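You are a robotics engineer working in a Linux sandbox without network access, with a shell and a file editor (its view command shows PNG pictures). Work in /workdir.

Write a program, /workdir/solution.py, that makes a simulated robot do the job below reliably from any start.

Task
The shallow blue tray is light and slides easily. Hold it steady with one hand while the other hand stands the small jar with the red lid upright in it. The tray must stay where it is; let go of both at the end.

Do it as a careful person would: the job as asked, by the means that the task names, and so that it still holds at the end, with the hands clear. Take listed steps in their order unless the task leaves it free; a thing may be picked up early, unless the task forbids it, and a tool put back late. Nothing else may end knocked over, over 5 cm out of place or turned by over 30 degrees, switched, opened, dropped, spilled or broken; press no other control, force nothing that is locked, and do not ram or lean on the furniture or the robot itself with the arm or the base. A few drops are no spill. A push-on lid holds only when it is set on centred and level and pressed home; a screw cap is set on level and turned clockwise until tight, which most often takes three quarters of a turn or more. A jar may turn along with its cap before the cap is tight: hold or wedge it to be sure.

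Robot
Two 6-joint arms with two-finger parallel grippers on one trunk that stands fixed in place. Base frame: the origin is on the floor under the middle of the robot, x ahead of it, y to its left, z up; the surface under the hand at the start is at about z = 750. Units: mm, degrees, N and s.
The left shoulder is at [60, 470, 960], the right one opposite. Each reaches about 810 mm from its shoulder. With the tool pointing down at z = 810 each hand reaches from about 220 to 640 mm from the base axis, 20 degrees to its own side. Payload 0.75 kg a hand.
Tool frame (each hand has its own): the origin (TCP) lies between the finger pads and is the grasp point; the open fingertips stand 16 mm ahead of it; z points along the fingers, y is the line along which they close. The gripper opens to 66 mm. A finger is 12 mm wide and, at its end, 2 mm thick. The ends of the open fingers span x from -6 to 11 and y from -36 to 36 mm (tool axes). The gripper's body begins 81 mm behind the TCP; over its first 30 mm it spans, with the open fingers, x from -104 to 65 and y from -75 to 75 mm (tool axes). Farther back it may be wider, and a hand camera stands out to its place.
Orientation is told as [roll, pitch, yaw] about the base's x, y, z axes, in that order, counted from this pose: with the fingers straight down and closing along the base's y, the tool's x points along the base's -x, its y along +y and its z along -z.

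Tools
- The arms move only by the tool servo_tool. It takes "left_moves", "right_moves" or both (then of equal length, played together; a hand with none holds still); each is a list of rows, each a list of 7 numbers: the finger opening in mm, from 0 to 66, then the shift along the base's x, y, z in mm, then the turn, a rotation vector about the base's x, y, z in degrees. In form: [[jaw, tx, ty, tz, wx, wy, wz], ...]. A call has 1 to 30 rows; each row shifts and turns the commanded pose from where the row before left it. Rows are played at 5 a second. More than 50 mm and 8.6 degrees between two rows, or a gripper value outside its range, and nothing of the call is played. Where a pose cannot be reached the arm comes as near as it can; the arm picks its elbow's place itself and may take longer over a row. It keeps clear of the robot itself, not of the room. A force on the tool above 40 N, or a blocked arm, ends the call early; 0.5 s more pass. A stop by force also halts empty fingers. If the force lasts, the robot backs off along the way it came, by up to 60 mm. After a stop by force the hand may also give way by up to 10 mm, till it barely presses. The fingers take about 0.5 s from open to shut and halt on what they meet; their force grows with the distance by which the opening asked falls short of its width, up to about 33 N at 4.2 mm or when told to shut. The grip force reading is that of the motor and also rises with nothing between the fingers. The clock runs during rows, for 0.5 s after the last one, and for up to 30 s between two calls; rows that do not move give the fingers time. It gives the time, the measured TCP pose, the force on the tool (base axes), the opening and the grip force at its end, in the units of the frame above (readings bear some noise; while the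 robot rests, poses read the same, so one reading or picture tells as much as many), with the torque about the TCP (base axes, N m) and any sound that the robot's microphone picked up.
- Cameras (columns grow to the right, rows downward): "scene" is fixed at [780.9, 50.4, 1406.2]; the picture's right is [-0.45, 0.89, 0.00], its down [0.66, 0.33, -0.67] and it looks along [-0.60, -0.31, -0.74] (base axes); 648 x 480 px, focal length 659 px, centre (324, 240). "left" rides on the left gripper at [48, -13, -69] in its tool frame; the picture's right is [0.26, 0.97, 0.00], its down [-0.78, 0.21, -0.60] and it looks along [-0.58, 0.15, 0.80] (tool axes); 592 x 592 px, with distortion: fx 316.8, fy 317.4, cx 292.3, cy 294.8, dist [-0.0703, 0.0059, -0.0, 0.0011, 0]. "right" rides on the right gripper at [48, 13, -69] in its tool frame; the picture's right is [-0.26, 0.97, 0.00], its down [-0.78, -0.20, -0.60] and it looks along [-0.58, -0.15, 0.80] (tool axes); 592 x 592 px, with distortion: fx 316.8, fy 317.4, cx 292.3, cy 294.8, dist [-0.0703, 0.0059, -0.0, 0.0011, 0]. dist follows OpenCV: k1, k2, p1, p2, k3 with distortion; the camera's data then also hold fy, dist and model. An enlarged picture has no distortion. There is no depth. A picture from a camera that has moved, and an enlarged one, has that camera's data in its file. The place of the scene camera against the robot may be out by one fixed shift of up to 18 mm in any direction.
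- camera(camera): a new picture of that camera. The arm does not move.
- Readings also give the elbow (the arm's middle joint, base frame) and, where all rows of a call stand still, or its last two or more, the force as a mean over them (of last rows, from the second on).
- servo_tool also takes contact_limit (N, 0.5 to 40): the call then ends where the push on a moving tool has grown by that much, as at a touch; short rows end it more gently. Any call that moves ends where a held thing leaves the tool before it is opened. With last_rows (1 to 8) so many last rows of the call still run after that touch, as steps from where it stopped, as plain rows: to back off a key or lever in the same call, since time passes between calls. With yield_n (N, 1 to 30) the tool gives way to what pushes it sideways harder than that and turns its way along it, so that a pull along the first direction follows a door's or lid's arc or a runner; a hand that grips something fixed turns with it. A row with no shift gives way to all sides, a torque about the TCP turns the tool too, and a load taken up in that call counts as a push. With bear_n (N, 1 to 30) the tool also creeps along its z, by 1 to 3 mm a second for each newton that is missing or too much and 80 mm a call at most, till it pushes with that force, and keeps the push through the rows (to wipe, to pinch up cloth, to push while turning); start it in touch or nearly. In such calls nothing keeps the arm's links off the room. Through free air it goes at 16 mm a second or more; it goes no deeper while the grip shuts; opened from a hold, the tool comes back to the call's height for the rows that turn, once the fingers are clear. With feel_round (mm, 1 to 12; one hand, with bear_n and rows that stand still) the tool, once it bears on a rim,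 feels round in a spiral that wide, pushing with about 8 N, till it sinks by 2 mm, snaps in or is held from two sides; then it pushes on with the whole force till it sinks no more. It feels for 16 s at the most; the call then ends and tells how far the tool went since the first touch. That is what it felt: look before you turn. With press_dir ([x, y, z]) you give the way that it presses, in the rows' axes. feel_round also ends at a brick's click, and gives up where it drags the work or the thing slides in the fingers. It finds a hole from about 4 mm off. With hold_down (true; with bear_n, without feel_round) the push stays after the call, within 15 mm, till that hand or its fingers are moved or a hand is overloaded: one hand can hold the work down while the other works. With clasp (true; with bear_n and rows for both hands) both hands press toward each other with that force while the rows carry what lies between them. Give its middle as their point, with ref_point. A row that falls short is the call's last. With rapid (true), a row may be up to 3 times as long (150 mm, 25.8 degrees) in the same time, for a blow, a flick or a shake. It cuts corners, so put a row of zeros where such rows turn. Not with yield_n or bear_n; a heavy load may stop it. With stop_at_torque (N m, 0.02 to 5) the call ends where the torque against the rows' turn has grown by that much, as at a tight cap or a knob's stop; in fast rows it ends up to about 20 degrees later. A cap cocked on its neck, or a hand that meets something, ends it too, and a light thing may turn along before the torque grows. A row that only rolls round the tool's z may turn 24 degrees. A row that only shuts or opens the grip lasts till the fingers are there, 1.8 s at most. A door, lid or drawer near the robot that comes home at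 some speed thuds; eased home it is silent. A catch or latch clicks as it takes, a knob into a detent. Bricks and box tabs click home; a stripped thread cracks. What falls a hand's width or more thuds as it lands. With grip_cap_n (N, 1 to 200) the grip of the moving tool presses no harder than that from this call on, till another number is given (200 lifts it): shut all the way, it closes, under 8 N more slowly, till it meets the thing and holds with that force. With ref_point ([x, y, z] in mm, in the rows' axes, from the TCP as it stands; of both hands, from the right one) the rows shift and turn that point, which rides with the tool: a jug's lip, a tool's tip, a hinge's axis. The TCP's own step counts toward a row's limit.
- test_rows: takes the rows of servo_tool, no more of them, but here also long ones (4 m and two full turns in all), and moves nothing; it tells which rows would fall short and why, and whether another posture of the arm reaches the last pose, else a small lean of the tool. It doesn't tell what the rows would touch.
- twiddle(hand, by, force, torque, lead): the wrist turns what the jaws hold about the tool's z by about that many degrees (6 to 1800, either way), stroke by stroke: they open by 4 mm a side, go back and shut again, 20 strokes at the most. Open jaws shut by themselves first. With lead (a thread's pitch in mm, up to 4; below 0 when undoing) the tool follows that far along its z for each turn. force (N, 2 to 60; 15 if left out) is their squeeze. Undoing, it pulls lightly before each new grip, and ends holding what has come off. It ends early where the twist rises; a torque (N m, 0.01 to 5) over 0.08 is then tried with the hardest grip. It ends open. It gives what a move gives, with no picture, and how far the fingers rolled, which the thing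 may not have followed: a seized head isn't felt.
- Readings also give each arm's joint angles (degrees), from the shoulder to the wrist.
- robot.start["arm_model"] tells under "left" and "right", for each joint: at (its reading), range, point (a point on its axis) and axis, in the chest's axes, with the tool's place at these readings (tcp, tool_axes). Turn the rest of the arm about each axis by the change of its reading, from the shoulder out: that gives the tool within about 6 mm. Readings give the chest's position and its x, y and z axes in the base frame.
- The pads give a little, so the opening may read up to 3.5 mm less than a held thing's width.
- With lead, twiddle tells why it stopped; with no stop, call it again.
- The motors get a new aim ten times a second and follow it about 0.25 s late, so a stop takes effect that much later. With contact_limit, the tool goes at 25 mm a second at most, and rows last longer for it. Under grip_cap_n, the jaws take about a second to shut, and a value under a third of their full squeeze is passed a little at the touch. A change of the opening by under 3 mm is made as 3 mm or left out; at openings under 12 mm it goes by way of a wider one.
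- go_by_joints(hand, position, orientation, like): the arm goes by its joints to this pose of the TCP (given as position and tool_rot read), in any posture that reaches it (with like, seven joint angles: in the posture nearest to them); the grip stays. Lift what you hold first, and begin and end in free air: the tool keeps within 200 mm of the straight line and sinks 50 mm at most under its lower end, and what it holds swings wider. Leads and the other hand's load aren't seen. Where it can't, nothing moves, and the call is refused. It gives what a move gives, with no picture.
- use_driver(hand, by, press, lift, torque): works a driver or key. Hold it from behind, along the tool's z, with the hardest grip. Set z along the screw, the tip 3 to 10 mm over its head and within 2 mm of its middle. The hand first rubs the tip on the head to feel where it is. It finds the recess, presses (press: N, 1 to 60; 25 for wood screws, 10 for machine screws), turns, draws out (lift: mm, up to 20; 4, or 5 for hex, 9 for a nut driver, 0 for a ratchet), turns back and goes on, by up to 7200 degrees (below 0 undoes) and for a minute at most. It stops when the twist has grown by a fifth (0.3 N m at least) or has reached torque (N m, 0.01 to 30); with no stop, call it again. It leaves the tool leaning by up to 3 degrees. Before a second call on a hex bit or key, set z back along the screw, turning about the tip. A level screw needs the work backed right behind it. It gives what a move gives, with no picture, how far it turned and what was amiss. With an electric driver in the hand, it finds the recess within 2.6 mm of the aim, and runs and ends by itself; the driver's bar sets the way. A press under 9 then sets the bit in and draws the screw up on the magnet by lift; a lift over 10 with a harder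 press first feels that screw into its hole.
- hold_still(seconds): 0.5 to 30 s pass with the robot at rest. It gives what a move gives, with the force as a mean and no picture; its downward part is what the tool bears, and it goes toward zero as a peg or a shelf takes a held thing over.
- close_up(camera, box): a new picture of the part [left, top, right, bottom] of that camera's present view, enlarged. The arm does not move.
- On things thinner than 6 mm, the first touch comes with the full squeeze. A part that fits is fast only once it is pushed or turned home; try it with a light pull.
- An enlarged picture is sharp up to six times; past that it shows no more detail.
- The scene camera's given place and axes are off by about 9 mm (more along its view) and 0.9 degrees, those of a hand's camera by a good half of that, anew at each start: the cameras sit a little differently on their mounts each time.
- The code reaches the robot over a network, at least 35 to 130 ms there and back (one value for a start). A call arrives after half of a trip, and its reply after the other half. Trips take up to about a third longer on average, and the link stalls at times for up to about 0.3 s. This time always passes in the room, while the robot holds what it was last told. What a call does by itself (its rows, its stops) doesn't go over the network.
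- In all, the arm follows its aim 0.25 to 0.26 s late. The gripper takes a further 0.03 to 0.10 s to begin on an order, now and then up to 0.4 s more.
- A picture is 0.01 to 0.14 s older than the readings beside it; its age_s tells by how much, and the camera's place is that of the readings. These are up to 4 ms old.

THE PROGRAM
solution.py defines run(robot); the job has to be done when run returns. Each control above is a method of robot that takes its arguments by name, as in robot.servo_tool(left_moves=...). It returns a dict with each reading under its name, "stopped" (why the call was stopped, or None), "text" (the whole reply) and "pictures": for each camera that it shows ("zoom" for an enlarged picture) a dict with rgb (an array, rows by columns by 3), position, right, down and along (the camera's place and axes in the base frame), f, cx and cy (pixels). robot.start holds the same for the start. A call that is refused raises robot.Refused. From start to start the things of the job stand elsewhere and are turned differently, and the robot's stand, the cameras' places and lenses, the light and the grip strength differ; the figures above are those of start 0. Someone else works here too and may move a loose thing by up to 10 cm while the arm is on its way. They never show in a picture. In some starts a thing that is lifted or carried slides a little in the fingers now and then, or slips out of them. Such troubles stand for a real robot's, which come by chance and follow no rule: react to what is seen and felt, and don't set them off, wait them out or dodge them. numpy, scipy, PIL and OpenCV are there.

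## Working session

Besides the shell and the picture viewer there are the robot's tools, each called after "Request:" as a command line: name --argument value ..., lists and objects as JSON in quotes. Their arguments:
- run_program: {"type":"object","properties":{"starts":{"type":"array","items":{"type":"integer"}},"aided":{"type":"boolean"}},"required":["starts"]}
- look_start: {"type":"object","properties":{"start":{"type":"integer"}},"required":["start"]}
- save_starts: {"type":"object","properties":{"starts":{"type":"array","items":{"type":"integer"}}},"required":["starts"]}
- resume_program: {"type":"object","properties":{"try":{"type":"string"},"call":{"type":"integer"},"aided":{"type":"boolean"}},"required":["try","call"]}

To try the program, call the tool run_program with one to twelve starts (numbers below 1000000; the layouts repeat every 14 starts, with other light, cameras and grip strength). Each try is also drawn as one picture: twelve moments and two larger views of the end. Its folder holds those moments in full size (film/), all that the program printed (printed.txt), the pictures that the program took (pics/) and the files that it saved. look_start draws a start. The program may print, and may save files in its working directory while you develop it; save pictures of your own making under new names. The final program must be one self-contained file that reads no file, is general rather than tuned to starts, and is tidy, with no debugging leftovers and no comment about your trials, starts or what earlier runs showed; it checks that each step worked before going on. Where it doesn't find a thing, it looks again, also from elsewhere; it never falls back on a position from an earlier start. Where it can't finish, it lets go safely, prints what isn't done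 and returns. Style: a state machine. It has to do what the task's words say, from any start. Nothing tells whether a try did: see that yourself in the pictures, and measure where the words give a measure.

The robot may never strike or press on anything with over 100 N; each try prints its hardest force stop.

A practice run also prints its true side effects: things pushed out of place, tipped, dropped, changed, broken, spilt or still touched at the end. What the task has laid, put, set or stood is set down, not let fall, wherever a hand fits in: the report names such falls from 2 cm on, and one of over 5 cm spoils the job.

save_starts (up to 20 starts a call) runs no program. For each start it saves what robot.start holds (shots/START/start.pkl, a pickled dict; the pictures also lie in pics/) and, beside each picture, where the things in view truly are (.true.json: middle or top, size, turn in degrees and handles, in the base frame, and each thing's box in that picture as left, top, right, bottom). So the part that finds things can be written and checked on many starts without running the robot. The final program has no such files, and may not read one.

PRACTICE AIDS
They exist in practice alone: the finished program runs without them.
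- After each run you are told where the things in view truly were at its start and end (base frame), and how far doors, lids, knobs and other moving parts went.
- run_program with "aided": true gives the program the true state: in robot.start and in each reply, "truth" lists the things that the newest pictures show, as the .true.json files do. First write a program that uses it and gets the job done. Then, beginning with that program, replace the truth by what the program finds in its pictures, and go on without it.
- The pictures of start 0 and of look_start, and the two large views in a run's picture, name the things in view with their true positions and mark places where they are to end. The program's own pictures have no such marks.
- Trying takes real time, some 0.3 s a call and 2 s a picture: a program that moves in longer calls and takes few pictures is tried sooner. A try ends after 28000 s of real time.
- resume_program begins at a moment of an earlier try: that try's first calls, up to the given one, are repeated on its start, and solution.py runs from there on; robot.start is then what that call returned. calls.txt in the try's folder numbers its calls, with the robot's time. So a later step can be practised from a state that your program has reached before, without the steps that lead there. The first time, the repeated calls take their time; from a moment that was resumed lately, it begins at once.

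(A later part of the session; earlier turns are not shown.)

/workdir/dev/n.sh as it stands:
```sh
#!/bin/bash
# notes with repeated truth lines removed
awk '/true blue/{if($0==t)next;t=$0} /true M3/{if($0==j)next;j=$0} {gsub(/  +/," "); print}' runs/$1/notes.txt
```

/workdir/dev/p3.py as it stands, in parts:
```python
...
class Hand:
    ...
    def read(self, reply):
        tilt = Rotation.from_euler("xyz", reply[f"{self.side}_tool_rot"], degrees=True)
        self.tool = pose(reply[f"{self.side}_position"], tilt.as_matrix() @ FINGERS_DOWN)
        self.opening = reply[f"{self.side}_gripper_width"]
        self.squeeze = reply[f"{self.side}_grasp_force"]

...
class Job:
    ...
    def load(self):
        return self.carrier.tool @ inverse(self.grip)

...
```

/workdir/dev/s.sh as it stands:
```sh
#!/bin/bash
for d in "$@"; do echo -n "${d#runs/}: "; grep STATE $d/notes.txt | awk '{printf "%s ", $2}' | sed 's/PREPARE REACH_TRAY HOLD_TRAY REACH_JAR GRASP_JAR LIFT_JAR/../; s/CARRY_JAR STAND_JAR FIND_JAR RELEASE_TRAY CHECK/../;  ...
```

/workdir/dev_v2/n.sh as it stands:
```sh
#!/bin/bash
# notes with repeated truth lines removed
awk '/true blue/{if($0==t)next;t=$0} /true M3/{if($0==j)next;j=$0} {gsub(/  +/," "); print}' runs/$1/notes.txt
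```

Request:
run_program --starts '[23,8,9,28,29,30,31,32,33,34]' --aided true

```text
start 23: the program ran to its end; ended at 79 s after 57 calls; force stops 0; side effects: none; picture: runs/012_start23/film.png
truly, at the start (base frame, mm): blue motor tray middle [454.0, 175.0, 767.0], turned -150.0 degrees; M3 parts jar middle [430.0, 8.0, 777.0], turned -90.0 degrees; blue motor tray top [454.0, 175.0, 752.0], turned -150.0 degrees; blue jar lid middle [430.0, -112.0, 802.0], turned -90.0 degrees; circuit board middle [625.0, 305.0, 756.0], turned -84.0 degrees; red jar lid middle [430.0, 8.0, 802.0], turned -90.0 degrees; circuit board middle [625.0, 230.0, 756.0], turned -98.0 degrees; M2 parts jar middle [430.0, -112.0, 777.0], turned -90.0 degrees; parts dish middle [635.0, 152.0, 762.0], turned -90.0 degrees; soldering iron middle [763.0, 420.0, 790.0], turned 0.0 degrees; solder wire tube middle [751.0, 308.0, 757.0], turned -20.0 degrees; soldering iron cord middle [659.0, 556.0, 756.0]; iron stand middle [750.0, 420.0, 775.0], turned -90.0 degrees; nail brush middle [770.0, 235.0, 767.0], turned -10.0 degrees; insulating tape middle [760.0, 150.0, 759.0], turned -90.0 degrees
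truly, at the end (base frame, mm): blue motor tray middle [456.0, 175.0, 767.0], turned -149.0 degrees; M3 parts jar middle [441.0, 166.0, 779.0], turned -17.0 degrees; blue motor tray top [456.0, 175.0, 752.0], turned -149.0 degrees; red jar lid middle [441.0, 166.0, 804.0], turned -17.0 degrees; blue jar lid middle [430.0, -112.0, 802.0], turned -90.0 degrees; M2 parts jar middle [430.0, -112.0, 777.0], turned -90.0 degrees; yellow battery middle [595.0, -250.0, 768.0], turned -90.0 degrees; circuit board middle [625.0, 230.0, 756.0], turned -98.0 degrees; circuit board middle [625.0, 305.0, 756.0], turned -84.0 degrees; yellow battery black lead middle [593.0, -351.0, 758.0]; yellow battery red lead middle [600.0, -351.0, 762.0]; battery checker middle [615.0, -150.0, 766.0], turned 0.0 degrees; parts dish middle [635.0, 152.0, 762.0], turned -90.0 degrees; charge lead plug middle [662.0, -186.0, 754.0], turned 180.0 degrees; radio throttle stick middle [664.0, 56.0, 811.0], turned to -25.0 degrees (shut -25.0, open 25.0); yellow battery plug middle [599.0, -426.0, 754.0], turned -180.0 degrees
truly, parts that move: radio power button slides from 0 (shut) to 2 (open) mm: -0 at the start, -0 to -0 on the way, -0 at the end; radio pitch stick turns from -25 (shut) to 25 (open) degrees: -0 at the start, -0 to -0 on the way, -0 at the end; charger mode dial turns from -30 (shut) to 30 (open) degrees: 30 at the start, 30 to 30 on the way, 30 at the end; charger start button slides from 0 (shut) to 2 (open) mm: -0 at the start, -0 to -0 on the way, -0 at the end; charger stop button slides from 0 (shut) to 2 (open) mm: -0 at the start, -0 to -0 on the way, -0 at the end; radio throttle stick turns from -25 (shut) to 25 (open) degrees: -25 at the start, -25 to -25 on the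 way, -25 at the end; radio yaw gimbal turns from -25 (shut) to 25 (open) degrees: 0 at the start, 0 to 0 on the way, 0 at the end; radio arm switch turns from -20 (shut) to 20 (open) degrees: -20 at the start, -20 to -20 on the way, -20 at the end
The jar stands in the tray, and both hands are clear.
Not done: the tray hasn't stayed where it was.

start 8: the program ran to its end; ended at 78 s after 55 calls; force stops 0; side effects: none; picture: runs/012_start8/film.png
truly, at the start (base frame, mm): blue motor tray middle [519.0, -53.0, 767.0], turned -126.0 degrees; M3 parts jar middle [480.0, -239.0, 777.0], turned -90.0 degrees; blue motor tray top [519.0, -53.0, 752.0], turned -126.0 degrees; red jar lid middle [480.0, -239.0, 802.0], turned -90.0 degrees; blue jar lid middle [480.0, -359.0, 802.0], turned -90.0 degrees; M2 parts jar middle [480.0, -359.0, 777.0], turned -90.0 degrees; yellow battery middle [645.0, -350.0, 768.0], turned -90.0 degrees; battery checker middle [665.0, -250.0, 766.0], turned 0.0 degrees; yellow battery black lead middle [643.0, -451.0, 758.0]; radio pitch stick middle [726.0, -136.0, 814.0], turned to -0.0 degrees (shut -25.0, open 25.0); yellow battery red lead middle [650.0, -451.0, 762.0]; parts dish middle [685.0, 52.0, 762.0], turned -90.0 degrees; circuit board middle [675.0, 130.0, 756.0], turned -98.0 degrees; charge lead plug middle [712.0, -286.0, 754.0], turned 180.0 degrees; radio throttle stick middle [714.0, -44.0, 811.0], turned to -25.0 degrees (shut -25.0, open 25.0); radio roll gimbal middle [726.0, -136.0, 788.0], turned to 0.0 degrees (shut -25.0, open 25.0)
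truly, at the end (base frame, mm): blue motor tray middle [521.0, -53.0, 767.0], turned -126.0 degrees; M3 parts jar middle [509.0, -64.0, 779.0], turned -64.0 degrees; blue motor tray top [521.0, -53.0, 752.0], turned -126.0 degrees; blue jar lid middle [480.0, -359.0, 802.0], turned -90.0 degrees; M2 parts jar middle [480.0, -359.0, 777.0], turned -90.0 degrees; red jar lid middle [509.0, -64.0, 804.0], turned -64.0 degrees; yellow battery middle [645.0, -350.0, 768.0], turned -90.0 degrees; battery checker middle [665.0, -250.0, 766.0], turned 0.0 degrees; circuit board middle [675.0, 130.0, 756.0], turned -98.0 degrees; radio pitch stick middle [726.0, -136.0, 814.0], turned to -0.0 degrees (shut -25.0, open 25.0); charge lead plug middle [712.0, -286.0, 754.0], turned 180.0 degrees; yellow battery black lead middle [643.0, -451.0, 758.0]; radio roll gimbal middle [726.0, -136.0, 788.0], turned to 0.0 degrees (shut -25.0, open 25.0); yellow battery red lead middle [650.0, -451.0, 762.0]; radio power button middle [722.0, -90.0, 792.0], slid to -0.0 (shut 0.0, open 2.0); radio throttle stick middle [714.0, -44.0, 811.0], turned to -25.0 degrees (shut -25.0, open 25.0)
truly, parts that move: radio pitch stick turns from -25 (shut) to 25 (open) degrees: -0 at the start, -0 to -0 on the way, -0 at the end; radio throttle stick turns from -25 (shut) to 25 (open) degrees: -25 at the start, -25 to -25 on the way, -25 at the end; radio roll gimbal turns from -25 (shut) to 25 (open) degrees: 0 at the start, 0 to 0 on the way, 0 at the end; radio power button slides from 0 (shut) to 2 (open) mm: -0 at the start, -0 to -0 on the way, -0 at the end; radio beeper switch turns from -20 (shut) to 20 (open) degrees: -20 at the start, -20 to -20 on the way, -20 at the end; radio yaw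 gimbal turns from -25 (shut) to 25 (open) degrees: 0 at the start, 0 to 0 on the way, 0 at the end; radio arm switch turns from -20 (shut) to 20 (open) degrees: -20 at the start, -20 to -20 on the way, -20 at the end
The jar stands in the tray, and both hands are clear.

start 9: the program ran to its end; ended at 75 s after 51 calls; force stops 0; side effects: none; picture: runs/012_start9/film.png
truly, at the start (base frame, mm): blue motor tray middle [454.0, 175.0, 767.0], turned -150.0 degrees; M3 parts jar middle [430.0, 8.0, 777.0], turned -90.0 degrees; blue motor tray top [454.0, 175.0, 752.0], turned -150.0 degrees; blue jar lid middle [430.0, -112.0, 802.0], turned -90.0 degrees; red jar lid middle [430.0, 8.0, 802.0], turned -90.0 degrees; M2 parts jar middle [430.0, -112.0, 777.0], turned -90.0 degrees; circuit board middle [625.0, 305.0, 756.0], turned -84.0 degrees; circuit board middle [625.0, 230.0, 756.0], turned -98.0 degrees; battery checker middle [615.0, -150.0, 766.0], turned 0.0 degrees; radio pitch stick middle [676.0, -36.0, 814.0], turned to -0.0 degrees (shut -25.0, open 25.0); soldering iron middle [763.0, 420.0, 790.0], turned 0.0 degrees; radio throttle stick middle [664.0, 56.0, 811.0], turned to -25.0 degrees (shut -25.0, open 25.0); soldering iron cord middle [659.0, 556.0, 756.0]; radio power button middle [672.0, 10.0, 792.0], slid to -0.0 (shut 0.0, open 2.0); radio roll gimbal middle [676.0, -36.0, 788.0], turned to 0.0 degrees (shut -25.0, open 25.0); yellow battery middle [595.0, -250.0, 768.0], turned -90.0 degrees
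truly, at the end (base frame, mm): blue motor tray middle [457.0, 174.0, 767.0], turned -149.0 degrees; M3 parts jar middle [442.0, 157.0, 779.0], turned -5.0 degrees; blue motor tray top [457.0, 174.0, 752.0], turned -149.0 degrees; red jar lid middle [442.0, 157.0, 804.0], turned -5.0 degrees; blue jar lid middle [430.0, -112.0, 802.0], turned -90.0 degrees; M2 parts jar middle [430.0, -112.0, 777.0], turned -90.0 degrees; yellow battery middle [595.0, -250.0, 768.0], turned -90.0 degrees; circuit board middle [625.0, 230.0, 756.0], turned -98.0 degrees; yellow battery black lead middle [593.0, -351.0, 758.0]; yellow battery red lead middle [600.0, -351.0, 762.0]; circuit board middle [625.0, 305.0, 756.0], turned -84.0 degrees; battery checker middle [615.0, -150.0, 766.0], turned 0.0 degrees; parts dish middle [635.0, 152.0, 762.0], turned -90.0 degrees; charge lead plug middle [662.0, -186.0, 754.0], turned 180.0 degrees; yellow battery plug middle [599.0, -426.0, 754.0], turned -180.0 degrees; blue battery middle [685.0, -250.0, 766.0], turned -90.0 degrees
truly, parts that move: radio pitch stick turns from -25 (shut) to 25 (open) degrees: -0 at the start, -0 to -0 on the way, -0 at the end; radio throttle stick turns from -25 (shut) to 25 (open) degrees: -25 at the start, -25 to -25 on the way, -25 at the end; radio power button slides from 0 (shut) to 2 (open) mm: -0 at the start, -0 to -0 on the way, -0 at the end; radio roll gimbal turns from -25 (shut) to 25 (open) degrees: 0 at the start, 0 to 0 on the way, 0 at the end; radio yaw gimbal turns from -25 (shut) to 25 (open) degrees: 0 at the start, 0 to 0 on the way, 0 at the end; charger mode dial turns from -30 (shut) to 30 (open) degrees: 30 at the start, 30 to 30 on the way, 30 at the end; charger start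 button slides from 0 (shut) to 2 (open) mm: -0 at the start, -0 to -0 on the way, -0 at the end; charger stop button slides from 0 (shut) to 2 (open) mm: -0 at the start, -0 to -0 on the way, -0 at the end
The jar stands in the tray, and both hands are clear.

start 28: the program ran to its end; ended at 78 s after 49 calls; force stops 0; side effects: none; picture: runs/012_start28/film.png
truly, at the start (base frame, mm): blue motor tray middle [446.0, -45.0, 767.0], turned 77.0 degrees; M3 parts jar middle [480.0, -223.0, 777.0], turned -90.0 degrees; blue motor tray top [446.0, -45.0, 752.0], turned 77.0 degrees; blue jar lid middle [480.0, -343.0, 802.0], turned -90.0 degrees; M2 parts jar middle [480.0, -343.0, 777.0], turned -90.0 degrees; red jar lid middle [480.0, -223.0, 802.0], turned -90.0 degrees; yellow battery middle [645.0, -350.0, 768.0], turned -90.0 degrees; yellow battery black lead middle [643.0, -451.0, 758.0]; yellow battery red lead middle [651.0, -451.0, 762.0]; yellow battery plug middle [649.0, -526.0, 754.0], turned -180.0 degrees; battery checker middle [665.0, -250.0, 766.0], turned 0.0 degrees; blue battery middle [735.0, -350.0, 766.0], turned -90.0 degrees; charge lead plug middle [712.0, -286.0, 754.0], turned -180.0 degrees; blue battery black lead middle [733.0, -451.0, 758.0]; blue battery red lead middle [741.0, -451.0, 761.0]; blue battery plug middle [739.0, -526.0, 754.0], turned -180.0 degrees
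truly, at the end (base frame, mm): blue motor tray middle [446.0, -45.0, 767.0], turned 77.0 degrees; M3 parts jar middle [445.0, -63.0, 779.0], turned -90.0 degrees; blue motor tray top [446.0, -45.0, 752.0], turned 77.0 degrees; blue jar lid middle [480.0, -343.0, 802.0], turned -90.0 degrees; M2 parts jar middle [480.0, -343.0, 777.0], turned -90.0 degrees; red jar lid middle [445.0, -63.0, 804.0], turned -90.0 degrees; yellow battery middle [645.0, -350.0, 768.0], turned -90.0 degrees; battery checker middle [665.0, -250.0, 766.0], turned 0.0 degrees; circuit board middle [675.0, 130.0, 756.0], turned -98.0 degrees; radio pitch stick middle [726.0, -136.0, 814.0], turned to -0.0 degrees (shut -25.0, open 25.0); charge lead plug middle [712.0, -286.0, 754.0], turned -180.0 degrees; yellow battery black lead middle [643.0, -451.0, 758.0]; radio roll gimbal middle [726.0, -136.0, 788.0], turned to 0.0 degrees (shut -25.0, open 25.0); yellow battery red lead middle [651.0, -451.0, 762.0]; charge lead middle [737.0, -231.0, 753.0]; radio beeper switch middle [759.0, -148.0, 803.0], turned to -20.0 degrees (shut -20.0, open 20.0)
truly, parts that move: radio pitch stick turns from -25 (shut) to 25 (open) degrees: -0 at the start, -0 to -0 on the way, -0 at the end; radio beeper switch turns from -20 (shut) to 20 (open) degrees: -20 at the start, -20 to -20 on the way, -20 at the end; radio roll gimbal turns from -25 (shut) to 25 (open) degrees: 0 at the start, 0 to 0 on the way, 0 at the end
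The jar stands in the tray, and both hands are clear.

start 29: the program ran to its end; ended at 83 s after 53 calls; force stops 0; side effects: none; picture: runs/012_start29/film.png
truly, at the start (base frame, mm): blue motor tray middle [315.0, 177.0, 767.0], turned 51.0 degrees; M3 parts jar middle [322.0, -90.0, 777.0], turned -90.0 degrees; blue motor tray top [315.0, 177.0, 752.0], turned 51.0 degrees; red jar lid middle [322.0, -90.0, 802.0], turned -90.0 degrees; blue jar lid middle [322.0, -210.0, 802.0], turned -90.0 degrees; M2 parts jar middle [322.0, -210.0, 777.0], turned -90.0 degrees; radio throttle stick middle [614.0, 6.0, 811.0], turned to -25.0 degrees (shut -25.0, open 25.0); radio pitch stick middle [626.0, -86.0, 814.0], turned to -0.0 degrees (shut -25.0, open 25.0); radio power button middle [622.0, -40.0, 792.0], slid to -0.0 (shut 0.0, open 2.0); battery checker middle [565.0, -200.0, 766.0], turned 0.0 degrees; radio roll gimbal middle [626.0, -86.0, 788.0], turned to 0.0 degrees (shut -25.0, open 25.0); radio controller middle [628.0, -40.0, 774.0], turned -90.0 degrees; radio yaw gimbal middle [626.0, 6.0, 788.0], turned to 0.0 degrees (shut -25.0, open 25.0); radio beeper switch middle [659.0, -98.0, 803.0], turned to -20.0 degrees (shut -20.0, open 20.0); parts dish middle [585.0, 102.0, 762.0], turned -90.0 degrees; radio arm switch middle [659.0, 18.0, 803.0], turned to -20.0 degrees (shut -20.0, open 20.0)
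truly, at the end (base frame, mm): blue motor tray middle [317.0, 176.0, 767.0], turned 51.0 degrees; M3 parts jar middle [306.0, 163.0, 779.0], turned -130.0 degrees; blue motor tray top [317.0, 176.0, 752.0], turned 51.0 degrees; red jar lid middle [306.0, 163.0, 804.0], turned -130.0 degrees; blue jar lid middle [322.0, -210.0, 802.0], turned -90.0 degrees; M2 parts jar middle [322.0, -210.0, 777.0], turned -90.0 degrees; circuit board middle [575.0, 255.0, 756.0], turned -84.0 degrees; yellow battery middle [545.0, -300.0, 768.0], turned -90.0 degrees; circuit board middle [575.0, 180.0, 756.0], turned -98.0 degrees; battery checker middle [565.0, -200.0, 766.0], turned 0.0 degrees; parts dish middle [585.0, 102.0, 762.0], turned -90.0 degrees; charge lead plug middle [612.0, -236.0, 754.0], turned -180.0 degrees; yellow battery red lead middle [551.0, -401.0, 762.0]; yellow battery black lead middle [543.0, -401.0, 758.0]; radio pitch stick middle [626.0, -86.0, 814.0], turned to -0.0 degrees (shut -25.0, open 25.0); blue battery middle [635.0, -300.0, 766.0], turned -90.0 degrees
truly, parts that move: radio throttle stick turns from -25 (shut) to 25 (open) degrees: -25 at the start, -25 to -25 on the way, -25 at the end; radio pitch stick turns from -25 (shut) to 25 (open) degrees: -0 at the start, -0 to -0 on the way, -0 at the end; radio power button slides from 0 (shut) to 2 (open) mm: -0 at the start, -0 to -0 on the way, -0 at the end; radio roll gimbal turns from -25 (shut) to 25 (open) degrees: 0 at the start, 0 to 0 on the way, 0 at the end; radio yaw gimbal turns from -25 (shut) to 25 (open) degrees: 0 at the start, 0 to 0 on the way, 0 at the end; radio beeper switch turns from -20 (shut) to 20 (open) degrees: -20 at the start, -20 to -20 on the way, -20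 at the end; radio arm switch turns from -20 (shut) to 20 (open) degrees: -20 at the start, -20 to -20 on the way, -20 at the end
The jar stands in the tray, and both hands are clear.

start 30: the program ran to its end; ended at 101 s after 70 calls; force stops 0; side effects: none; picture: runs/012_start30/film.png
truly, at the start (base frame, mm): blue motor tray middle [492.0, 32.0, 767.0], turned 7.0 degrees; M3 parts jar middle [574.0, -90.0, 777.0], turned -90.0 degrees; blue motor tray top [492.0, 32.0, 752.0], turned 7.0 degrees; blue jar lid middle [574.0, -210.0, 802.0], turned -90.0 degrees; red jar lid middle [574.0, -90.0, 802.0], turned -90.0 degrees; M2 parts jar middle [574.0, -210.0, 777.0], turned -90.0 degrees; circuit board middle [675.0, 180.0, 756.0], turned -98.0 degrees; parts dish middle [685.0, 102.0, 762.0], turned -90.0 degrees; radio throttle stick middle [714.0, 6.0, 811.0], turned to -25.0 degrees (shut -25.0, open 25.0)
truly, at the end (base frame, mm): blue motor tray middle [491.0, 30.0, 767.0], turned 8.0 degrees; M3 parts jar middle [481.0, 31.0, 779.0], turned -84.0 degrees; blue motor tray top [491.0, 30.0, 752.0], turned 8.0 degrees; blue jar lid middle [574.0, -210.0, 802.0], turned -90.0 degrees; M2 parts jar middle [574.0, -210.0, 777.0], turned -90.0 degrees; red jar lid middle [481.0, 31.0, 804.0], turned -84.0 degrees; yellow battery middle [645.0, -300.0, 768.0], turned -90.0 degrees; battery checker middle [665.0, -200.0, 766.0], turned 0.0 degrees; circuit board middle [675.0, 180.0, 756.0], turned -98.0 degrees; yellow battery black lead middle [643.0, -401.0, 758.0]; yellow battery red lead middle [650.0, -401.0, 762.0]; charge lead plug middle [712.0, -236.0, 754.0], turned 180.0 degrees; parts dish middle [685.0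, 102.0, 762.0], turned -90.0 degrees; radio pitch stick middle [726.0, -86.0, 814.0], turned to -0.0 degrees (shut -25.0, open 25.0); blue battery middle [735.0, -300.0, 766.0], turned -90.0 degrees; radio roll gimbal middle [726.0, -86.0, 788.0], turned to 0.0 degrees (shut -25.0, open 25.0)
truly, parts that move: radio throttle stick turns from -25 (shut) to 25 (open) degrees: -25 at the start, -25 to -25 on the way, -25 at the end; radio pitch stick turns from -25 (shut) to 25 (open) degrees: -0 at the start, -0 to -0 on the way, -0 at the end; radio roll gimbal turns from -25 (shut) to 25 (open) degrees: 0 at the start, 0 to 0 on the way, 0 at the end; radio beeper switch turns from -20 (shut) to 20 (open) degrees: -20 at the start, -20 to -20 on the way, -20 at the end; radio yaw gimbal turns from -25 (shut) to 25 (open) degrees: 0 at the start, 0 to 0 on the way, 0 at the end; radio power button slides from 0 (shut) to 2 (open) mm: -0 at the start, -0 to -0 on the way, -0 at the end; radio arm switch turns from -20 (shut) to 20 (open) degrees: -20 at the start, -20 to -20 on the way, -20 at the end
LIFT_JAR: the jar has slid in the fingers
The jar stands in the tray, and both hands are clear.

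start 31: the program ran to its end; ended at 79 s after 56 calls; force stops 0; side effects: none; picture: runs/012_start31/film.png
truly, at the start (base frame, mm): blue motor tray middle [397.0, 138.0, 767.0], turned 163.0 degrees; M3 parts jar middle [430.0, -78.0, 777.0], turned -90.0 degrees; blue motor tray top [397.0, 138.0, 752.0], turned 163.0 degrees; red jar lid middle [430.0, -78.0, 802.0], turned -90.0 degrees; blue jar lid middle [430.0, -198.0, 802.0], turned -90.0 degrees; M2 parts jar middle [430.0, -198.0, 777.0], turned -90.0 degrees; circuit board middle [625.0, 205.0, 756.0], turned -84.0 degrees; circuit board middle [625.0, 130.0, 756.0], turned -98.0 degrees; radio throttle stick middle [664.0, -44.0, 811.0], turned to -25.0 degrees (shut -25.0, open 25.0); parts dish middle [635.0, 52.0, 762.0], turned -90.0 degrees; radio pitch stick middle [676.0, -136.0, 814.0], turned to -0.0 degrees (shut -25.0, open 25.0); radio power button middle [672.0, -90.0, 792.0], slid to -0.0 (shut 0.0, open 2.0); radio yaw gimbal middle [676.0, -44.0, 788.0], turned to 0.0 degrees (shut -25.0, open 25.0); radio controller middle [678.0, -90.0, 774.0], turned -90.0 degrees; radio roll gimbal middle [676.0, -136.0, 788.0], turned to 0.0 degrees (shut -25.0, open 25.0); battery checker middle [615.0, -250.0, 766.0], turned 0.0 degrees
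truly, at the end (base frame, mm): blue motor tray middle [399.0, 137.0, 767.0], turned 163.0 degrees; M3 parts jar middle [380.0, 146.0, 779.0], turned -47.0 degrees; blue motor tray top [399.0, 137.0, 752.0], turned 163.0 degrees; blue jar lid middle [430.0, -198.0, 802.0], turned -90.0 degrees; red jar lid middle [380.0, 146.0, 804.0], turned -47.0 degrees; M2 parts jar middle [430.0, -198.0, 777.0], turned -90.0 degrees; yellow battery middle [595.0, -350.0, 768.0], turned -90.0 degrees; battery checker middle [615.0, -250.0, 766.0], turned 0.0 degrees; circuit board middle [625.0, 205.0, 756.0], turned -84.0 degrees; circuit board middle [625.0, 130.0, 756.0], turned -98.0 degrees; radio pitch stick middle [676.0, -136.0, 814.0], turned to -0.0 degrees (shut -25.0, open 25.0); charge lead plug middle [662.0, -286.0, 754.0], turned 180.0 degrees; radio roll gimbal middle [676.0, -136.0, 788.0], turned to 0.0 degrees (shut -25.0, open 25.0); yellow battery black lead middle [593.0, -451.0, 758.0]; yellow battery red lead middle [600.0, -451.0, 762.0]; radio power button middle [672.0, -90.0, 792.0], slid to -0.0 (shut 0.0, open 2.0)
truly, parts that move: radio throttle stick turns from -25 (shut) to 25 (open) degrees: -25 at the start, -25 to -25 on the way, -25 at the end; radio pitch stick turns from -25 (shut) to 25 (open) degrees: -0 at the start, -0 to -0 on the way, -0 at the end; radio power button slides from 0 (shut) to 2 (open) mm: -0 at the start, -0 to -0 on the way, -0 at the end; radio yaw gimbal turns from -25 (shut) to 25 (open) degrees: 0 at the start, 0 to 0 on the way, 0 at the end; radio roll gimbal turns from -25 (shut) to 25 (open) degrees: 0 at the start, 0 to 0 on the way, 0 at the end; radio beeper switch turns from -20 (shut) to 20 (open)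 degrees: -20 at the start, -20 to -20 on the way, -20 at the end; charger mode dial turns from -30 (shut) to 30 (open) degrees: 30 at the start, 30 to 30 on the way, 30 at the end; charger start button slides from 0 (shut) to 2 (open) mm: -0 at the start, -0 to -0 on the way, -0 at the end
The jar stands in the tray, and both hands are clear.

start 32: the program ran to its end; ended at 81 s after 53 calls; force stops 0; side effects: none; picture: runs/012_start32/film.png
truly, at the start (base frame, mm): blue motor tray middle [413.0, -132.0, 767.0], turned 179.0 degrees; M3 parts jar middle [430.0, -225.0, 777.0], turned -90.0 degrees; blue motor tray top [413.0, -132.0, 752.0], turned 179.0 degrees; blue jar lid middle [430.0, -345.0, 802.0], turned -90.0 degrees; M2 parts jar middle [430.0, -345.0, 777.0], turned -90.0 degrees; red jar lid middle [430.0, -225.0, 802.0], turned -90.0 degrees; yellow battery middle [595.0, -300.0, 768.0], turned -90.0 degrees; yellow battery black lead middle [593.0, -401.0, 758.0]; yellow battery red lead middle [601.0, -401.0, 762.0]; yellow battery plug middle [599.0, -476.0, 754.0], turned -180.0 degrees; battery checker middle [615.0, -200.0, 766.0], turned 0.0 degrees; blue battery middle [685.0, -300.0, 766.0], turned -90.0 degrees; blue battery black lead middle [683.0, -401.0, 758.0]; blue battery red lead middle [691.0, -401.0, 761.0]; charge lead plug middle [662.0, -236.0, 754.0], turned -180.0 degrees; propeller nut middle [415.0, -691.0, 794.0], turned -90.0 degrees
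truly, at the end (base frame, mm): blue motor tray middle [413.0, -133.0, 767.0], turned 179.0 degrees; M3 parts jar middle [435.0, -135.0, 779.0], turned -89.0 degrees; blue motor tray top [413.0, -133.0, 752.0], turned 179.0 degrees; blue jar lid middle [430.0, -345.0, 802.0], turned -90.0 degrees; red jar lid middle [435.0, -135.0, 804.0], turned -89.0 degrees; M2 parts jar middle [430.0, -345.0, 777.0], turned -90.0 degrees; yellow battery middle [595.0, -300.0, 768.0], turned -90.0 degrees; battery checker middle [615.0, -200.0, 766.0], turned 0.0 degrees; yellow battery black lead middle [593.0, -401.0, 758.0]; yellow battery red lead middle [601.0, -401.0, 762.0]; charge lead plug middle [662.0, -236.0, 754.0], turned -180.0 degrees; parts dish middle [635.0, 102.0, 762.0], turned -90.0 degrees; blue battery middle [685.0, -300.0, 766.0], turned -90.0 degrees; charge lead middle [687.0, -181.0, 753.0]; yellow battery plug middle [599.0, -476.0, 754.0], turned -180.0 degrees; charge lead socket middle [712.0, -233.0, 754.0], turned 0.0 degrees
The jar stands in the tray, and both hands are clear.

start 33: the program ran to its end; ended at 73 s after 51 calls; force stops 0; side effects: none; picture: runs/012_start33/film.png
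truly, at the start (base frame, mm): blue motor tray middle [375.0, 174.0, 767.0], turned -110.0 degrees; M3 parts jar middle [395.0, -90.0, 777.0], turned -90.0 degrees; blue motor tray top [375.0, 174.0, 752.0], turned -110.0 degrees; red jar lid middle [395.0, -90.0, 802.0], turned -90.0 degrees; blue jar lid middle [395.0, -210.0, 802.0], turned -90.0 degrees; M2 parts jar middle [395.0, -210.0, 777.0], turned -90.0 degrees; circuit board middle [625.0, 255.0, 756.0], turned -84.0 degrees; circuit board middle [625.0, 180.0, 756.0], turned -98.0 degrees; parts dish middle [635.0, 102.0, 762.0], turned -90.0 degrees; battery checker middle [615.0, -200.0, 766.0], turned 0.0 degrees; radio pitch stick middle [676.0, -86.0, 814.0], turned to -0.0 degrees (shut -25.0, open 25.0); radio throttle stick middle [664.0, 6.0, 811.0], turned to -25.0 degrees (shut -25.0, open 25.0); radio power button middle [672.0, -40.0, 792.0], slid to -0.0 (shut 0.0, open 2.0); radio roll gimbal middle [676.0, -86.0, 788.0], turned to 0.0 degrees (shut -25.0, open 25.0); yellow battery middle [595.0, -300.0, 768.0], turned -90.0 degrees; radio controller middle [678.0, -40.0, 774.0], turned -90.0 degrees
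truly, at the end (base frame, mm): blue motor tray middle [375.0, 173.0, 767.0], turned -110.0 degrees; M3 parts jar middle [369.0, 155.0, 779.0], turned -54.0 degrees; blue motor tray top [375.0, 173.0, 752.0], turned -110.0 degrees; blue jar lid middle [395.0, -210.0, 802.0], turned -90.0 degrees; red jar lid middle [369.0, 155.0, 804.0], turned -54.0 degrees; M2 parts jar middle [395.0, -210.0, 777.0], turned -90.0 degrees; yellow battery middle [595.0, -300.0, 768.0], turned -90.0 degrees; circuit board middle [625.0, 255.0, 756.0], turned -84.0 degrees; circuit board middle [625.0, 180.0, 756.0], turned -98.0 degrees; battery checker middle [615.0, -200.0, 766.0], turned 0.0 degrees; yellow battery black lead middle [593.0, -401.0, 758.0]; yellow battery red lead middle [600.0, -401.0, 762.0]; parts dish middle [635.0, 102.0, 762.0], turned -90.0 degrees; charge lead plug middle [662.0, -236.0, 754.0], turned 180.0 degrees; blue battery middle [685.0, -300.0, 766.0], turned -90.0 degrees; charge lead middle [687.0, -181.0, 753.0]
truly, parts that move: radio pitch stick turns from -25 (shut) to 25 (open) degrees: -0 at the start, -0 to -0 on the way, -0 at the end; radio throttle stick turns from -25 (shut) to 25 (open) degrees: -25 at the start, -25 to -25 on the way, -25 at the end; radio power button slides from 0 (shut) to 2 (open) mm: -0 at the start, -0 to -0 on the way, -0 at the end; radio roll gimbal turns from -25 (shut) to 25 (open) degrees: 0 at the start, 0 to 0 on the way, 0 at the end; radio beeper switch turns from -20 (shut) to 20 (open) degrees: -20 at the start, -20 to -20 on the way, -20 at the end; charger mode dial turns from -30 (shut) to 30 (open) degrees: 30 at the start, 30 to 30 on the way, 30 at the end; charger start button slides from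 0 (shut) to 2 (open) mm: -0 at the start, -0 to -0 on the way, -0 at the end; charger stop button slides from 0 (shut) to 2 (open) mm: -0 at the start, -0 to -0 on the way, -0 at the end
The jar stands in the tray, and both hands are clear.

start 34: the program ran to its end; ended at 118 s after 84 calls; force stops 0; side effects: none; picture: runs/012_start34/film.png
truly, at the start (base frame, mm): blue motor tray middle [365.0, -8.0, 767.0], turned -180.0 degrees; M3 parts jar middle [380.0, -142.0, 777.0], turned -90.0 degrees; blue motor tray top [365.0, -8.0, 752.0], turned -180.0 degrees; blue jar lid middle [380.0, -262.0, 802.0], turned -90.0 degrees; red jar lid middle [380.0, -142.0, 802.0], turned -90.0 degrees; M2 parts jar middle [380.0, -262.0, 777.0], turned -90.0 degrees; yellow battery middle [545.0, -300.0, 768.0], turned -90.0 degrees; battery checker middle [565.0, -200.0, 766.0], turned 0.0 degrees; radio throttle stick middle [614.0, 6.0, 811.0], turned to -25.0 degrees (shut -25.0, open 25.0); parts dish middle [585.0, 102.0, 762.0], turned -90.0 degrees; circuit board middle [575.0, 180.0, 756.0], turned -98.0 degrees; radio yaw gimbal middle [626.0, 6.0, 788.0], turned to 0.0 degrees (shut -25.0, open 25.0); radio pitch stick middle [626.0, -86.0, 814.0], turned to -0.0 degrees (shut -25.0, open 25.0); yellow battery black lead middle [543.0, -401.0, 758.0]; yellow battery red lead middle [550.0, -401.0, 762.0]; radio power button middle [622.0, -40.0, 792.0], slid to -0.0 (shut 0.0, open 2.0)
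truly, at the end (base frame, mm): blue motor tray middle [365.0, -7.0, 767.0], turned 180.0 degrees; M3 parts jar middle [387.0, -4.0, 779.0], turned -93.0 degrees; blue motor tray top [365.0, -7.0, 752.0], turned 180.0 degrees; blue jar lid middle [380.0, -262.0, 802.0], turned -90.0 degrees; M2 parts jar middle [380.0, -262.0, 777.0], turned -90.0 degrees; yellow battery middle [545.0, -300.0, 768.0], turned -90.0 degrees; circuit board middle [575.0, 255.0, 756.0], turned -84.0 degrees; battery checker middle [565.0, -200.0, 766.0], turned 0.0 degrees; circuit board middle [575.0, 180.0, 756.0], turned -98.0 degrees; red jar lid middle [387.0, -4.0, 804.0], turned -93.0 degrees; yellow battery red lead middle [550.0, -401.0, 762.0]; yellow battery black lead middle [543.0, -401.0, 758.0]; charge lead plug middle [612.0, -236.0, 754.0], turned 180.0 degrees; radio pitch stick middle [626.0, -86.0, 814.0], turned to -0.0 degrees (shut -25.0, open 25.0); parts dish middle [585.0, 102.0, 762.0], turned -90.0 degrees; blue battery middle [635.0, -300.0, 766.0], turned -90.0 degrees
truly, parts that move: radio throttle stick turns from -25 (shut) to 25 (open) degrees: -25 at the start, -25 to -25 on the way, -25 at the end; radio yaw gimbal turns from -25 (shut) to 25 (open) degrees: 0 at the start, 0 to 0 on the way, 0 at the end; radio pitch stick turns from -25 (shut) to 25 (open) degrees: -0 at the start, -0 to -0 on the way, -0 at the end; radio power button slides from 0 (shut) to 2 (open) mm: -0 at the start, -0 to -0 on the way, -0 at the end; radio beeper switch turns from -20 (shut) to 20 (open) degrees: -20 at the start, -20 to -20 on the way, -20 at the end; radio roll gimbal turns from -25 (shut) to 25 (open) degrees: 0 at the start, 0 to 0 on the way, 0 at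 the end; radio arm switch turns from -20 (shut) to 20 (open) degrees: -20 at the start, -20 to -20 on the way, -20 at the end
The jar stands in the tray, and both hands are clear.
```

```bash
cd /workdir; dev/s.sh runs/012_*; dev/n.sh 012_start23 | sed -n '/CHECK/,$p' | grep -v true | cut -c1-170;  dev/n.sh 012_start23 | sed -n '/HOLD_TRAY/,/held/p' | grep -v "true\|mv" | cut -c1-170; echo; dev/n.sh 012_start34 | grep -n "None\|STATE" | tr '\n' ' ' | cut -c1-900
```

```text
012_start23: PREPARE REACH_T HOLD_T REACH_J REACH_J GRASP_J LIFT_J .. slide 0.0 0.0 slide 2.8 0.3  [-7.6 1.4 27.3]  [ 0.9 1.7 43.4] down 4 3 -2 -2 -2 none:1
012_start28: .. .. slide 0.1 0.2 slide 0.1 0.1  [ 2.4 3.0 41.9] down 8 4 1 0 0 none:0
012_start29: .. .. slide 1.0 0.3 slide 1.9 0.7  [-7.9 4.9 40.1]  [ 0.6 3.5 46.2] down 6 3 -0 -0 0 none:0
012_start30: .. PUT_J_DOWN FIND_J REACH_J GRASP_J LIFT_J .. slide 11.6 4.5 slide 0.3 0.1  [ 7.2 -6.8 45.3]  [ 0.7 0.1 43.0] down 6 4 0 -0 -0 7 3 1 1 none:0
012_start31: .. .. slide 0.5 0.1 slide 0.4 0.2  [ 9.0 -6.9 36.8]  [ 2.6 2.2 45.7] down 7 7 0 0 0 none:0
012_start32: .. .. slide 0.4 0.2  [ 0.2 5.1 43.2]  [ 1. 0.7 42.6] down 6 4 0 0 -0 none:0
012_start33: .. .. slide 0.1 0.3 slide 0.3 0.7  [ 3.0 10.3 39.6]  [ 1. 1.2 42.8] down 6 2 2 1 none:1
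012_start34: .. .. slide 0.1 0.2  [ -6.1 -11.4 40.0]  [ 1.7 0.0 43.9] down 7 5 1 1 0 none:0
012_start8: .. .. slide 0.2 0.5 slide 0.2 0.0  [-9.8 2.3 42.1 ]  [ 1.8 0.4 45.2 ] down 6 3 1 1 none:1
012_start9: .. .. slide 0.3 0.1 slide 0.4 0.7  [-8.1 2.4 27.5]  [ 0.6 3.0 44.3 ] down 9 1 -1 -1 none:0
STATE CHECK
 see 55 jar [443.36 165.97 754.35] d [0. 0. 0.] [0. 0. 0.] q 1.00 1.00 1.00 0.93
 see 55 tray None
 mv 56 t 78.50 l 14 66.00 [-101.9 26.5 125.9 9. 17.7 58.4] -> [413.9, 245.8, 1001.8] [2.5, -10.6, -1.0] w 65.90 F [1.6, -0.4, -7.6] 
 see 57 jar [434.17 192.42 757.24] d [0. 0. 0.] [0. 0. 0.] q 1.00 1.00 1.00 6.29
 see 57 tray [444.51 205.73 744.91] d [-12.1 28.18 -5.09] [ 0.08 0.05 -1.33] q 0.92 1.00 1.00 2.80
end 29.48 38.68
STATE HOLD_TRAY
 see 10 tray [457.29 175.89 752.2 ] d [-0.17 1.15 -0.33] [ 0.01 -0.06 0.13] q 1.00 1.00 0.95 2.36
 see 12 tray [457.13 177.02 752.04] d [-0.17 1.04 -0.15] [ 0.31 -0.02 0.14] q 0.95 0.97 1.00 0.60
pinch miss -0.72 -13.10 0.10
 see 14 tray [457.02 177.1 751.88] d [-0.11 0.11 -0.16] [-0.1 -0.02 -0.06] q 0.95 0.93 1.00 0.50
pinch miss 1.00 -5.34 0.08
 see 16 tray [456.99 177.52 751.71] d [-0.07 0.38 -0.17] [ 0.11 -0.12 0.05] q 0.99 0.93 1.00 0.48
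pinch miss 1.21 -0.94 0.42
 see 18 tray [456.99 177.12 751.58] d [ 0.02 -0.34 -0.13] [-0.2 0.05 -0.04] q 0.98 0.93 1.00 0.48
pinch miss -0.51 -0.29 0.11
held 1.10 28.60

1:STATE PREPARE 8:STATE REACH_TRAY 13:STATE HOLD_TRAY 60:STATE REACH_JAR 65:STATE GRASP_JAR 79:STATE LIFT_JAR 85:STATE CARRY_JAR 87:STATE STAND_JAR 117:STATE FIND_JAR 123:STATE RELEASE_TRAY 128:STATE CHECK 
```

```bash
cd /workdir; dev/n.sh 012_start34 | sed -n '8,60p;87,104p' | grep -v "true" | cut -c1-150 | sed 's/ t [0-9.]* / /; s/w 6[0-9.]* //'; python3 - <<'EOF'
import pickle,cv2,numpy as np,re
ims=[]
for s in (23,33,8):
    d=f'/workdir/runs/012_start{s}'
    st,log=pickle.load(open(d+'/log.pkl','rb'))
    for m in re.finditer(r'see (\d+) (\w+) None',open(d+'/notes.txt').read()):
        im=np.array(list(log[int(m[1])-1][2]['pictures'].values())[0]['rgb'])[...,::-1]
        im=cv2.resize(im,(400,400)).copy();cv2.putText(im,f'{s}:{m[1]} {m[2]}',(5,30),0,1,(0,255,255),2);ims.append(im)
cv2.imwrite('/tmp/a.png',np.hstack(ims))
EOF
```

```text
STATE REACH_TRAY
 mv 6 r 12 66.00 [-50.2 0.2 -87.2 -0.6 52.7 -1.5] -> [407.6, -251.3, 997.7] [-0.6, -10.2, -0.2] F [-12.8, -7.4, -5.9] 
 mv 7 l 30 66.00 [-159.4 -166. -217.1 58.1 9.5 -159.7] -> [299.7, 92.0, 876.4] [-1.0, 18.9, -160.6] F [-6.4, 14.9, 0.7] 
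 mv 8 l 7 66.00 [ 28.5 -45.2 0.7 1.6 -9.7 -19.1] -> [329.3, 46.3, 874.9] [-0.8, 28.9, -179.9] F [-6.9, 15.9, 2.3] 
 see 9 tray [367.6 -14.42 752.58] d [ -0.21 -13.63 2.57] [ 0.54 -1.8 -1.51] q 0.86 0.99 1.00 0.59
STATE HOLD_TRAY
 mv 10 l 6 66.00 [ 0.2 -15.7 -53.9 -0.2 -2.7 -1.9] -> [330.8, 31.4, 822.2] [-0.7, 31.4, 177.8] F [-5.0, 12.8, 5.3] 
 see 11 tray [365.01 -15.93 752.16] d [-2.63 -1.47 -0.42] [-0.14 -0.16 -0.38] q 0.86 0.99 1.00 0.36
 mv 12 l 6 66.00 [ -4.2 2.2 -32.6 0.4 -0.1 -0.3] -> [328.5, 29.0, 801.3] [-0.5, 31.8, 177.6] F [2.4, -3.9, 5.5] 
 mv 13 l 5 66.00 [-1.1 0.2 -7.1 0. -0.1 0. ] -> [328.3, 29.1, 800.9] [-0.5, 31.8, 177.5] F [0.5, -4.2, 5.7] 
 mv 14 l 5 66.00 [-1. 0.1 -6.8 0. -0.1 0.1] -> [328.3, 29.0, 800.5] [-0.6, 31.8, 177.5] F [0.9, -3.1, 5.5] 
 mv 15 l 5 66.00 [-1. 0.2 -6.4 -0.1 -0.1 0.1] -> [328.1, 29.2, 800.2] [-0.6, 31.7, 177.4] F [0.8, -2.4, 5.1] 
 mv 16 l 5 66.00 [-0.8 -0. -6.2 -0.1 -0.2 0.1] -> [327.8, 29.5, 799.8] [-0.7, 31.7, 177.4] F [1.1, -1.8, 5.9] 
 see 17 tray [363.93 -16.78 751.92] d [-1.07 -0.87 -0.24] [ 0.08 0.03 -0.03] q 0.87 0.99 1.00 0.33
pinch miss 0.37 -19.14 0.12
 mv 18 l 5 66.00 [ -1. -0.2 -13.2 -0. -0. 0.1] -> [327.6, 29.6, 799.5] [-0.7, 31.7, 177.4] F [0.4, -1.8, 5.3] 
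 mv 19 l 5 66.00 [ 0.2 -4.5 -7.7 -0.6 -0.4 0.1] -> [327.5, 29.8, 799.3] [-0.8, 31.7, 177.3] F [1.1, 0.2, 4.2] 
 mv 20 l 5 66.00 [ -1. -1.2 -10.4 -0.1 -0.2 0.1] -> [327.4, 29.9, 799.0] [-0.8, 31.7, 177.3] F [0.6, -0.7, 4.0] 
 mv 21 l 5 66.00 [ -0.9 -1.2 -10.2 -0.1 -0.2 0.1] -> [327.3, 30.0, 798.8] [-0.8, 31.7, 177.3] F [0.1, 0.1, 4.1] 
 mv 22 l 5 66.00 [ -0.9 -1.3 -10. -0.1 -0.2 0.1] -> [327.2, 30.3, 798.4] [-0.9, 31.6, 177.2] F [-0.6, 0.6, 4.5] 
 see 23 tray [363.84 -16.55 752.04] d [-0.06 0.25 0.12] [-0.07 0.09 -0.07] q 0.86 0.99 1.00 0.33
pinch miss 0.90 -17.80 0.26
 mv 24 l 5 66.00 [ -0.3 -0.7 -16.8 -0.2 0. 0.1] -> [327.1, 30.4, 798.1] [-0.9, 31.6, 177.2] F [-0.6, 1.1, 4.1] 
 mv 25 l 5 66.00 [ -0.6 -1.4 -13.3 -0.3 -0.2 0.1] -> [327.0, 30.5, 797.9] [-0.9, 31.6, 177.2] F [-0.5, 0.7, 4.6] 
 mv 26 l 5 66.00 [ -0.5 -1.4 -13.2 -0.3 -0.2 0.1] -> [327.0, 30.6, 797.8] [-0.9, 31.6, 177.2] F [-1.4, 0.4, 4.3] 
 mv 27 l 5 66.00 [ -0.5 -1.5 -13.1 -0.3 -0.2 0.1] -> [326.9, 30.6, 797.6] [-1.0, 31.6, 177.2] F [0.1, 1.1, 3.2] 
 mv 28 l 5 66.00 [ -0.4 -1.5 -12.9 -0.3 -0.2 0. ] -> [326.9, 30.7, 797.4] [-1.0, 31.6, 177.1] F [-0.5, 0.7, 4.9] 
 see 29 tray [363.81 -16.63 751.89] d [-0.02 -0.1 -0.14] [0.06 0.02 0. ] q 0.86 0.99 1.00 0.34
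pinch miss 1.37 -16.76 0.34
 mv 30 l 5 66.00 [ 0.2 -1.2 -16.8 -0.3 -0. 0.2] -> [326.8, 30.7, 797.3] [-1.0, 31.6, 177.1] F [-0.6, 1.1, 3.3] 
 mv 31 l 5 66.00 [ -0.3 -1.7 -13.6 -0.3 -0.2 0.1] -> [327.0, 30.6, 797.2] [-1.0, 31.6, 177.1] F [-1.3, 1.0, 4.4] 
 mv 32 l 5 66.00 [ -0.5 -1.6 -13.5 -0.3 -0.2 0.1] -> [327.0, 30.6, 797.0] [-1.0, 31.6, 177.1] F [0.2, 1.3, 3.8] 
 mv 33 l 5 66.00 [ -0.5 -1.6 -13.3 -0.3 -0.2 0.1] -> [326.9, 30.7, 796.9] [-1.1, 31.6, 177.1] F [-0.1, 1.9, 3.4] 
 mv 34 l 5 66.00 [ -0.4 -1.7 -13.3 -0.4 -0.2 0.1] -> [326.9, 30.7, 796.8] [-1.1, 31.6, 177.1] F [0.0, 1.8, 3.4] 
 see 35 tray [363.79 -16.55 751.98] d [-0.04 0.09 0.09] [-0.03 -0.05 0.03] q 0.86 0.99 1.00 0.34
pinch miss 1.58 -16.01 0.46
 mv 36 l 5 66.00 [ 0.3 -1.4 -17. -0.4 -0.1 0.2] -> [326.7, 30.9, 796.6] [-1.1, 31.6, 177.0] F [-0.5, 1.8, 3.6] 
 mv 37 l 5 66.00 [ -0.3 -1.8 -13.8 -0.4 -0.2 0.2] -> [326.6, 30.9, 796.5] [-1.1, 31.5, 177.0] F [-1.6, 2.1, 3.2] 
 mv 38 l 5 66.00 [ -0.2 -1.8 -13.7 -0.4 -0.3 0.2] -> [326.6, 30.9, 796.4] [-1.1, 31.5, 177.0] F [0.0, 1.9, 3.7] 
 mv 39 l 5 66.00 [ -0.2 -1.8 -13.6 -0.4 -0.3 0.2] -> [326.5, 31.0, 796.2] [-1.1, 31.5, 177.0] F [-0.6, 2.4, 2.9] 
 mv 40 l 5 66.00 [ -0.1 -1.9 -13.5 -0.4 -0.3 0.2] -> [326.5, 31.0, 796.1] [-1.1, 31.5, 177.0] F [-0.6, 1.9, 3.1] 
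 see 41 tray [363.73 -16.75 752. ] d [-0.04 -0.24 0.02] [ 0.12 0.08 -0.03] q 0.88 0.99 1.00 0.35
pinch miss 1.78 -15.15 0.38
 mv 42 l 5 66.00 [ 0.6 -1.6 -17.2 -0.3 -0. 0.2] -> [326.5, 30.9, 796.0] [-1.2, 31.5, 177.0] F [-1.4, 1.7, 3.2] 
 mv 43 l 5 66.00 [ -0.1 -2. -14. -0.4 -0.2 0.1] -> [326.4, 30.9, 795.9] [-1.2, 31.5, 177.0] F [-1.0, 2.1, 2.0] 
 mv 44 l 5 66.00 [ 0. -2. -13.9 -0.4 -0.2 0.1] -> [326.4, 31.0, 795.8] [-1.2, 31.5, 177.0] F [-0.7, 1.2, 2.3] 
 mv 45 l 5 66.00 [ 0. -2. -13.8 -0.4 -0.2 0.1] -> [326.4, 31.0, 795.7] [-1.2, 31.5, 177.0] F [-0.5, 3.0, 2.6] 
 mv 46 l 5 66.00 [ 0. -2. -13.7 -0.4 -0.2 0.1] -> [326.4, 31.0, 795.6] [-1.2, 31.5, 176.9] F [-0.8, 2.4, 3.0] 
 see 47 tray [363.72 -16.74 751.97] d [-0.01 0.04 -0.03] [-0.08 -0.01 0.03] q 0.88 0.99 1.00 0.35
pinch miss 1.90 -14.74 0.52
 mv 48 l 3 0.00 [0. 0. 0. 0. 0. 0.] -> [326.4, 30.9, 795.5] [-1.2, 31.5, 176.9] w 1.00 F [-0.8, -0.3, 4.2] 
held 1.00 25.80
STATE REACH_JAR
STATE STAND_JAR
 see 63 jar [381.98 -18.22 797.54] d [-0.14 0.15 -0.09] [0.04 0.17 0. ] q 0.99 1.00 1.00 0.60
grip [-1.02 0.06 36.82] foot [381.98 -18.22 797.54] 44.90 26.60
 see 63 tray [365.23 -5.24 756.34] d [ 3.51 11.52 6.33] [ 1.02 2.11 -0.74] q 0.98 1.00 0.99 0.32
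seat miss [ -6.17 -11.43 40.01]
 mv 64 r 5 0.00 [ 6.8 10.4 4.3 -0.8 -0.6 -0. ] -> [390.7, -7.6, 842.5] [0.0, -29.1, 128.0] w 44.90 F [-19.2, -19.0, 1.0] 
 see 65 jar [389.86 -7.21 801.31] d [ 0.06 -0.1 0.03] [-0.08 -0.07 0. ] q 1.00 1.00 1.00 0.62
grip [-0.88 0.04 36.78] foot [389.86 -7.21 801.31] 44.90 26.20
 see 65 tray [364.27 -5.01 756.38] d [-0.88 0.13 0.03] [0.36 0.26 0.2 ] q 1.00 1.00 0.98 0.45
seat miss [ 1.74 0.03 43.99]
 mv 66 r 8 0.00 [ -4.3 0.3 -34.6 -0.5 0.7 0.1] -> [389.1, -6.2, 811.0] [0.8, -29.0, 127.5] w 44.90 F [1.4, 0.4, 4.7] 
 see 67 jar [387.88 -6.64 769.61] d [ 0.15 -0.15 0.07] [-0.21 -0.17 -0. ] q 0.98 1.00 1.00 0.60
grip [-0.6 0.08 36.7 ] foot [387.88 -6.64 769.61] 44.90 25.80
 see 67 tray [365.79 -6.08 756.1 ] d [ 1.57 -1.14 -0.28] [ 0.21 0.15 -0.16] q 1.00 1.00 1.00 0.34
 mv 68 r 5 0.00 [-0. -0. -6.2 -0. 0. 0. ] -> [389.0, -6.0, 804.6] [0.8, -29.0, 127.7] w 44.90 F [0.0, -1.9, 4.3] 
```

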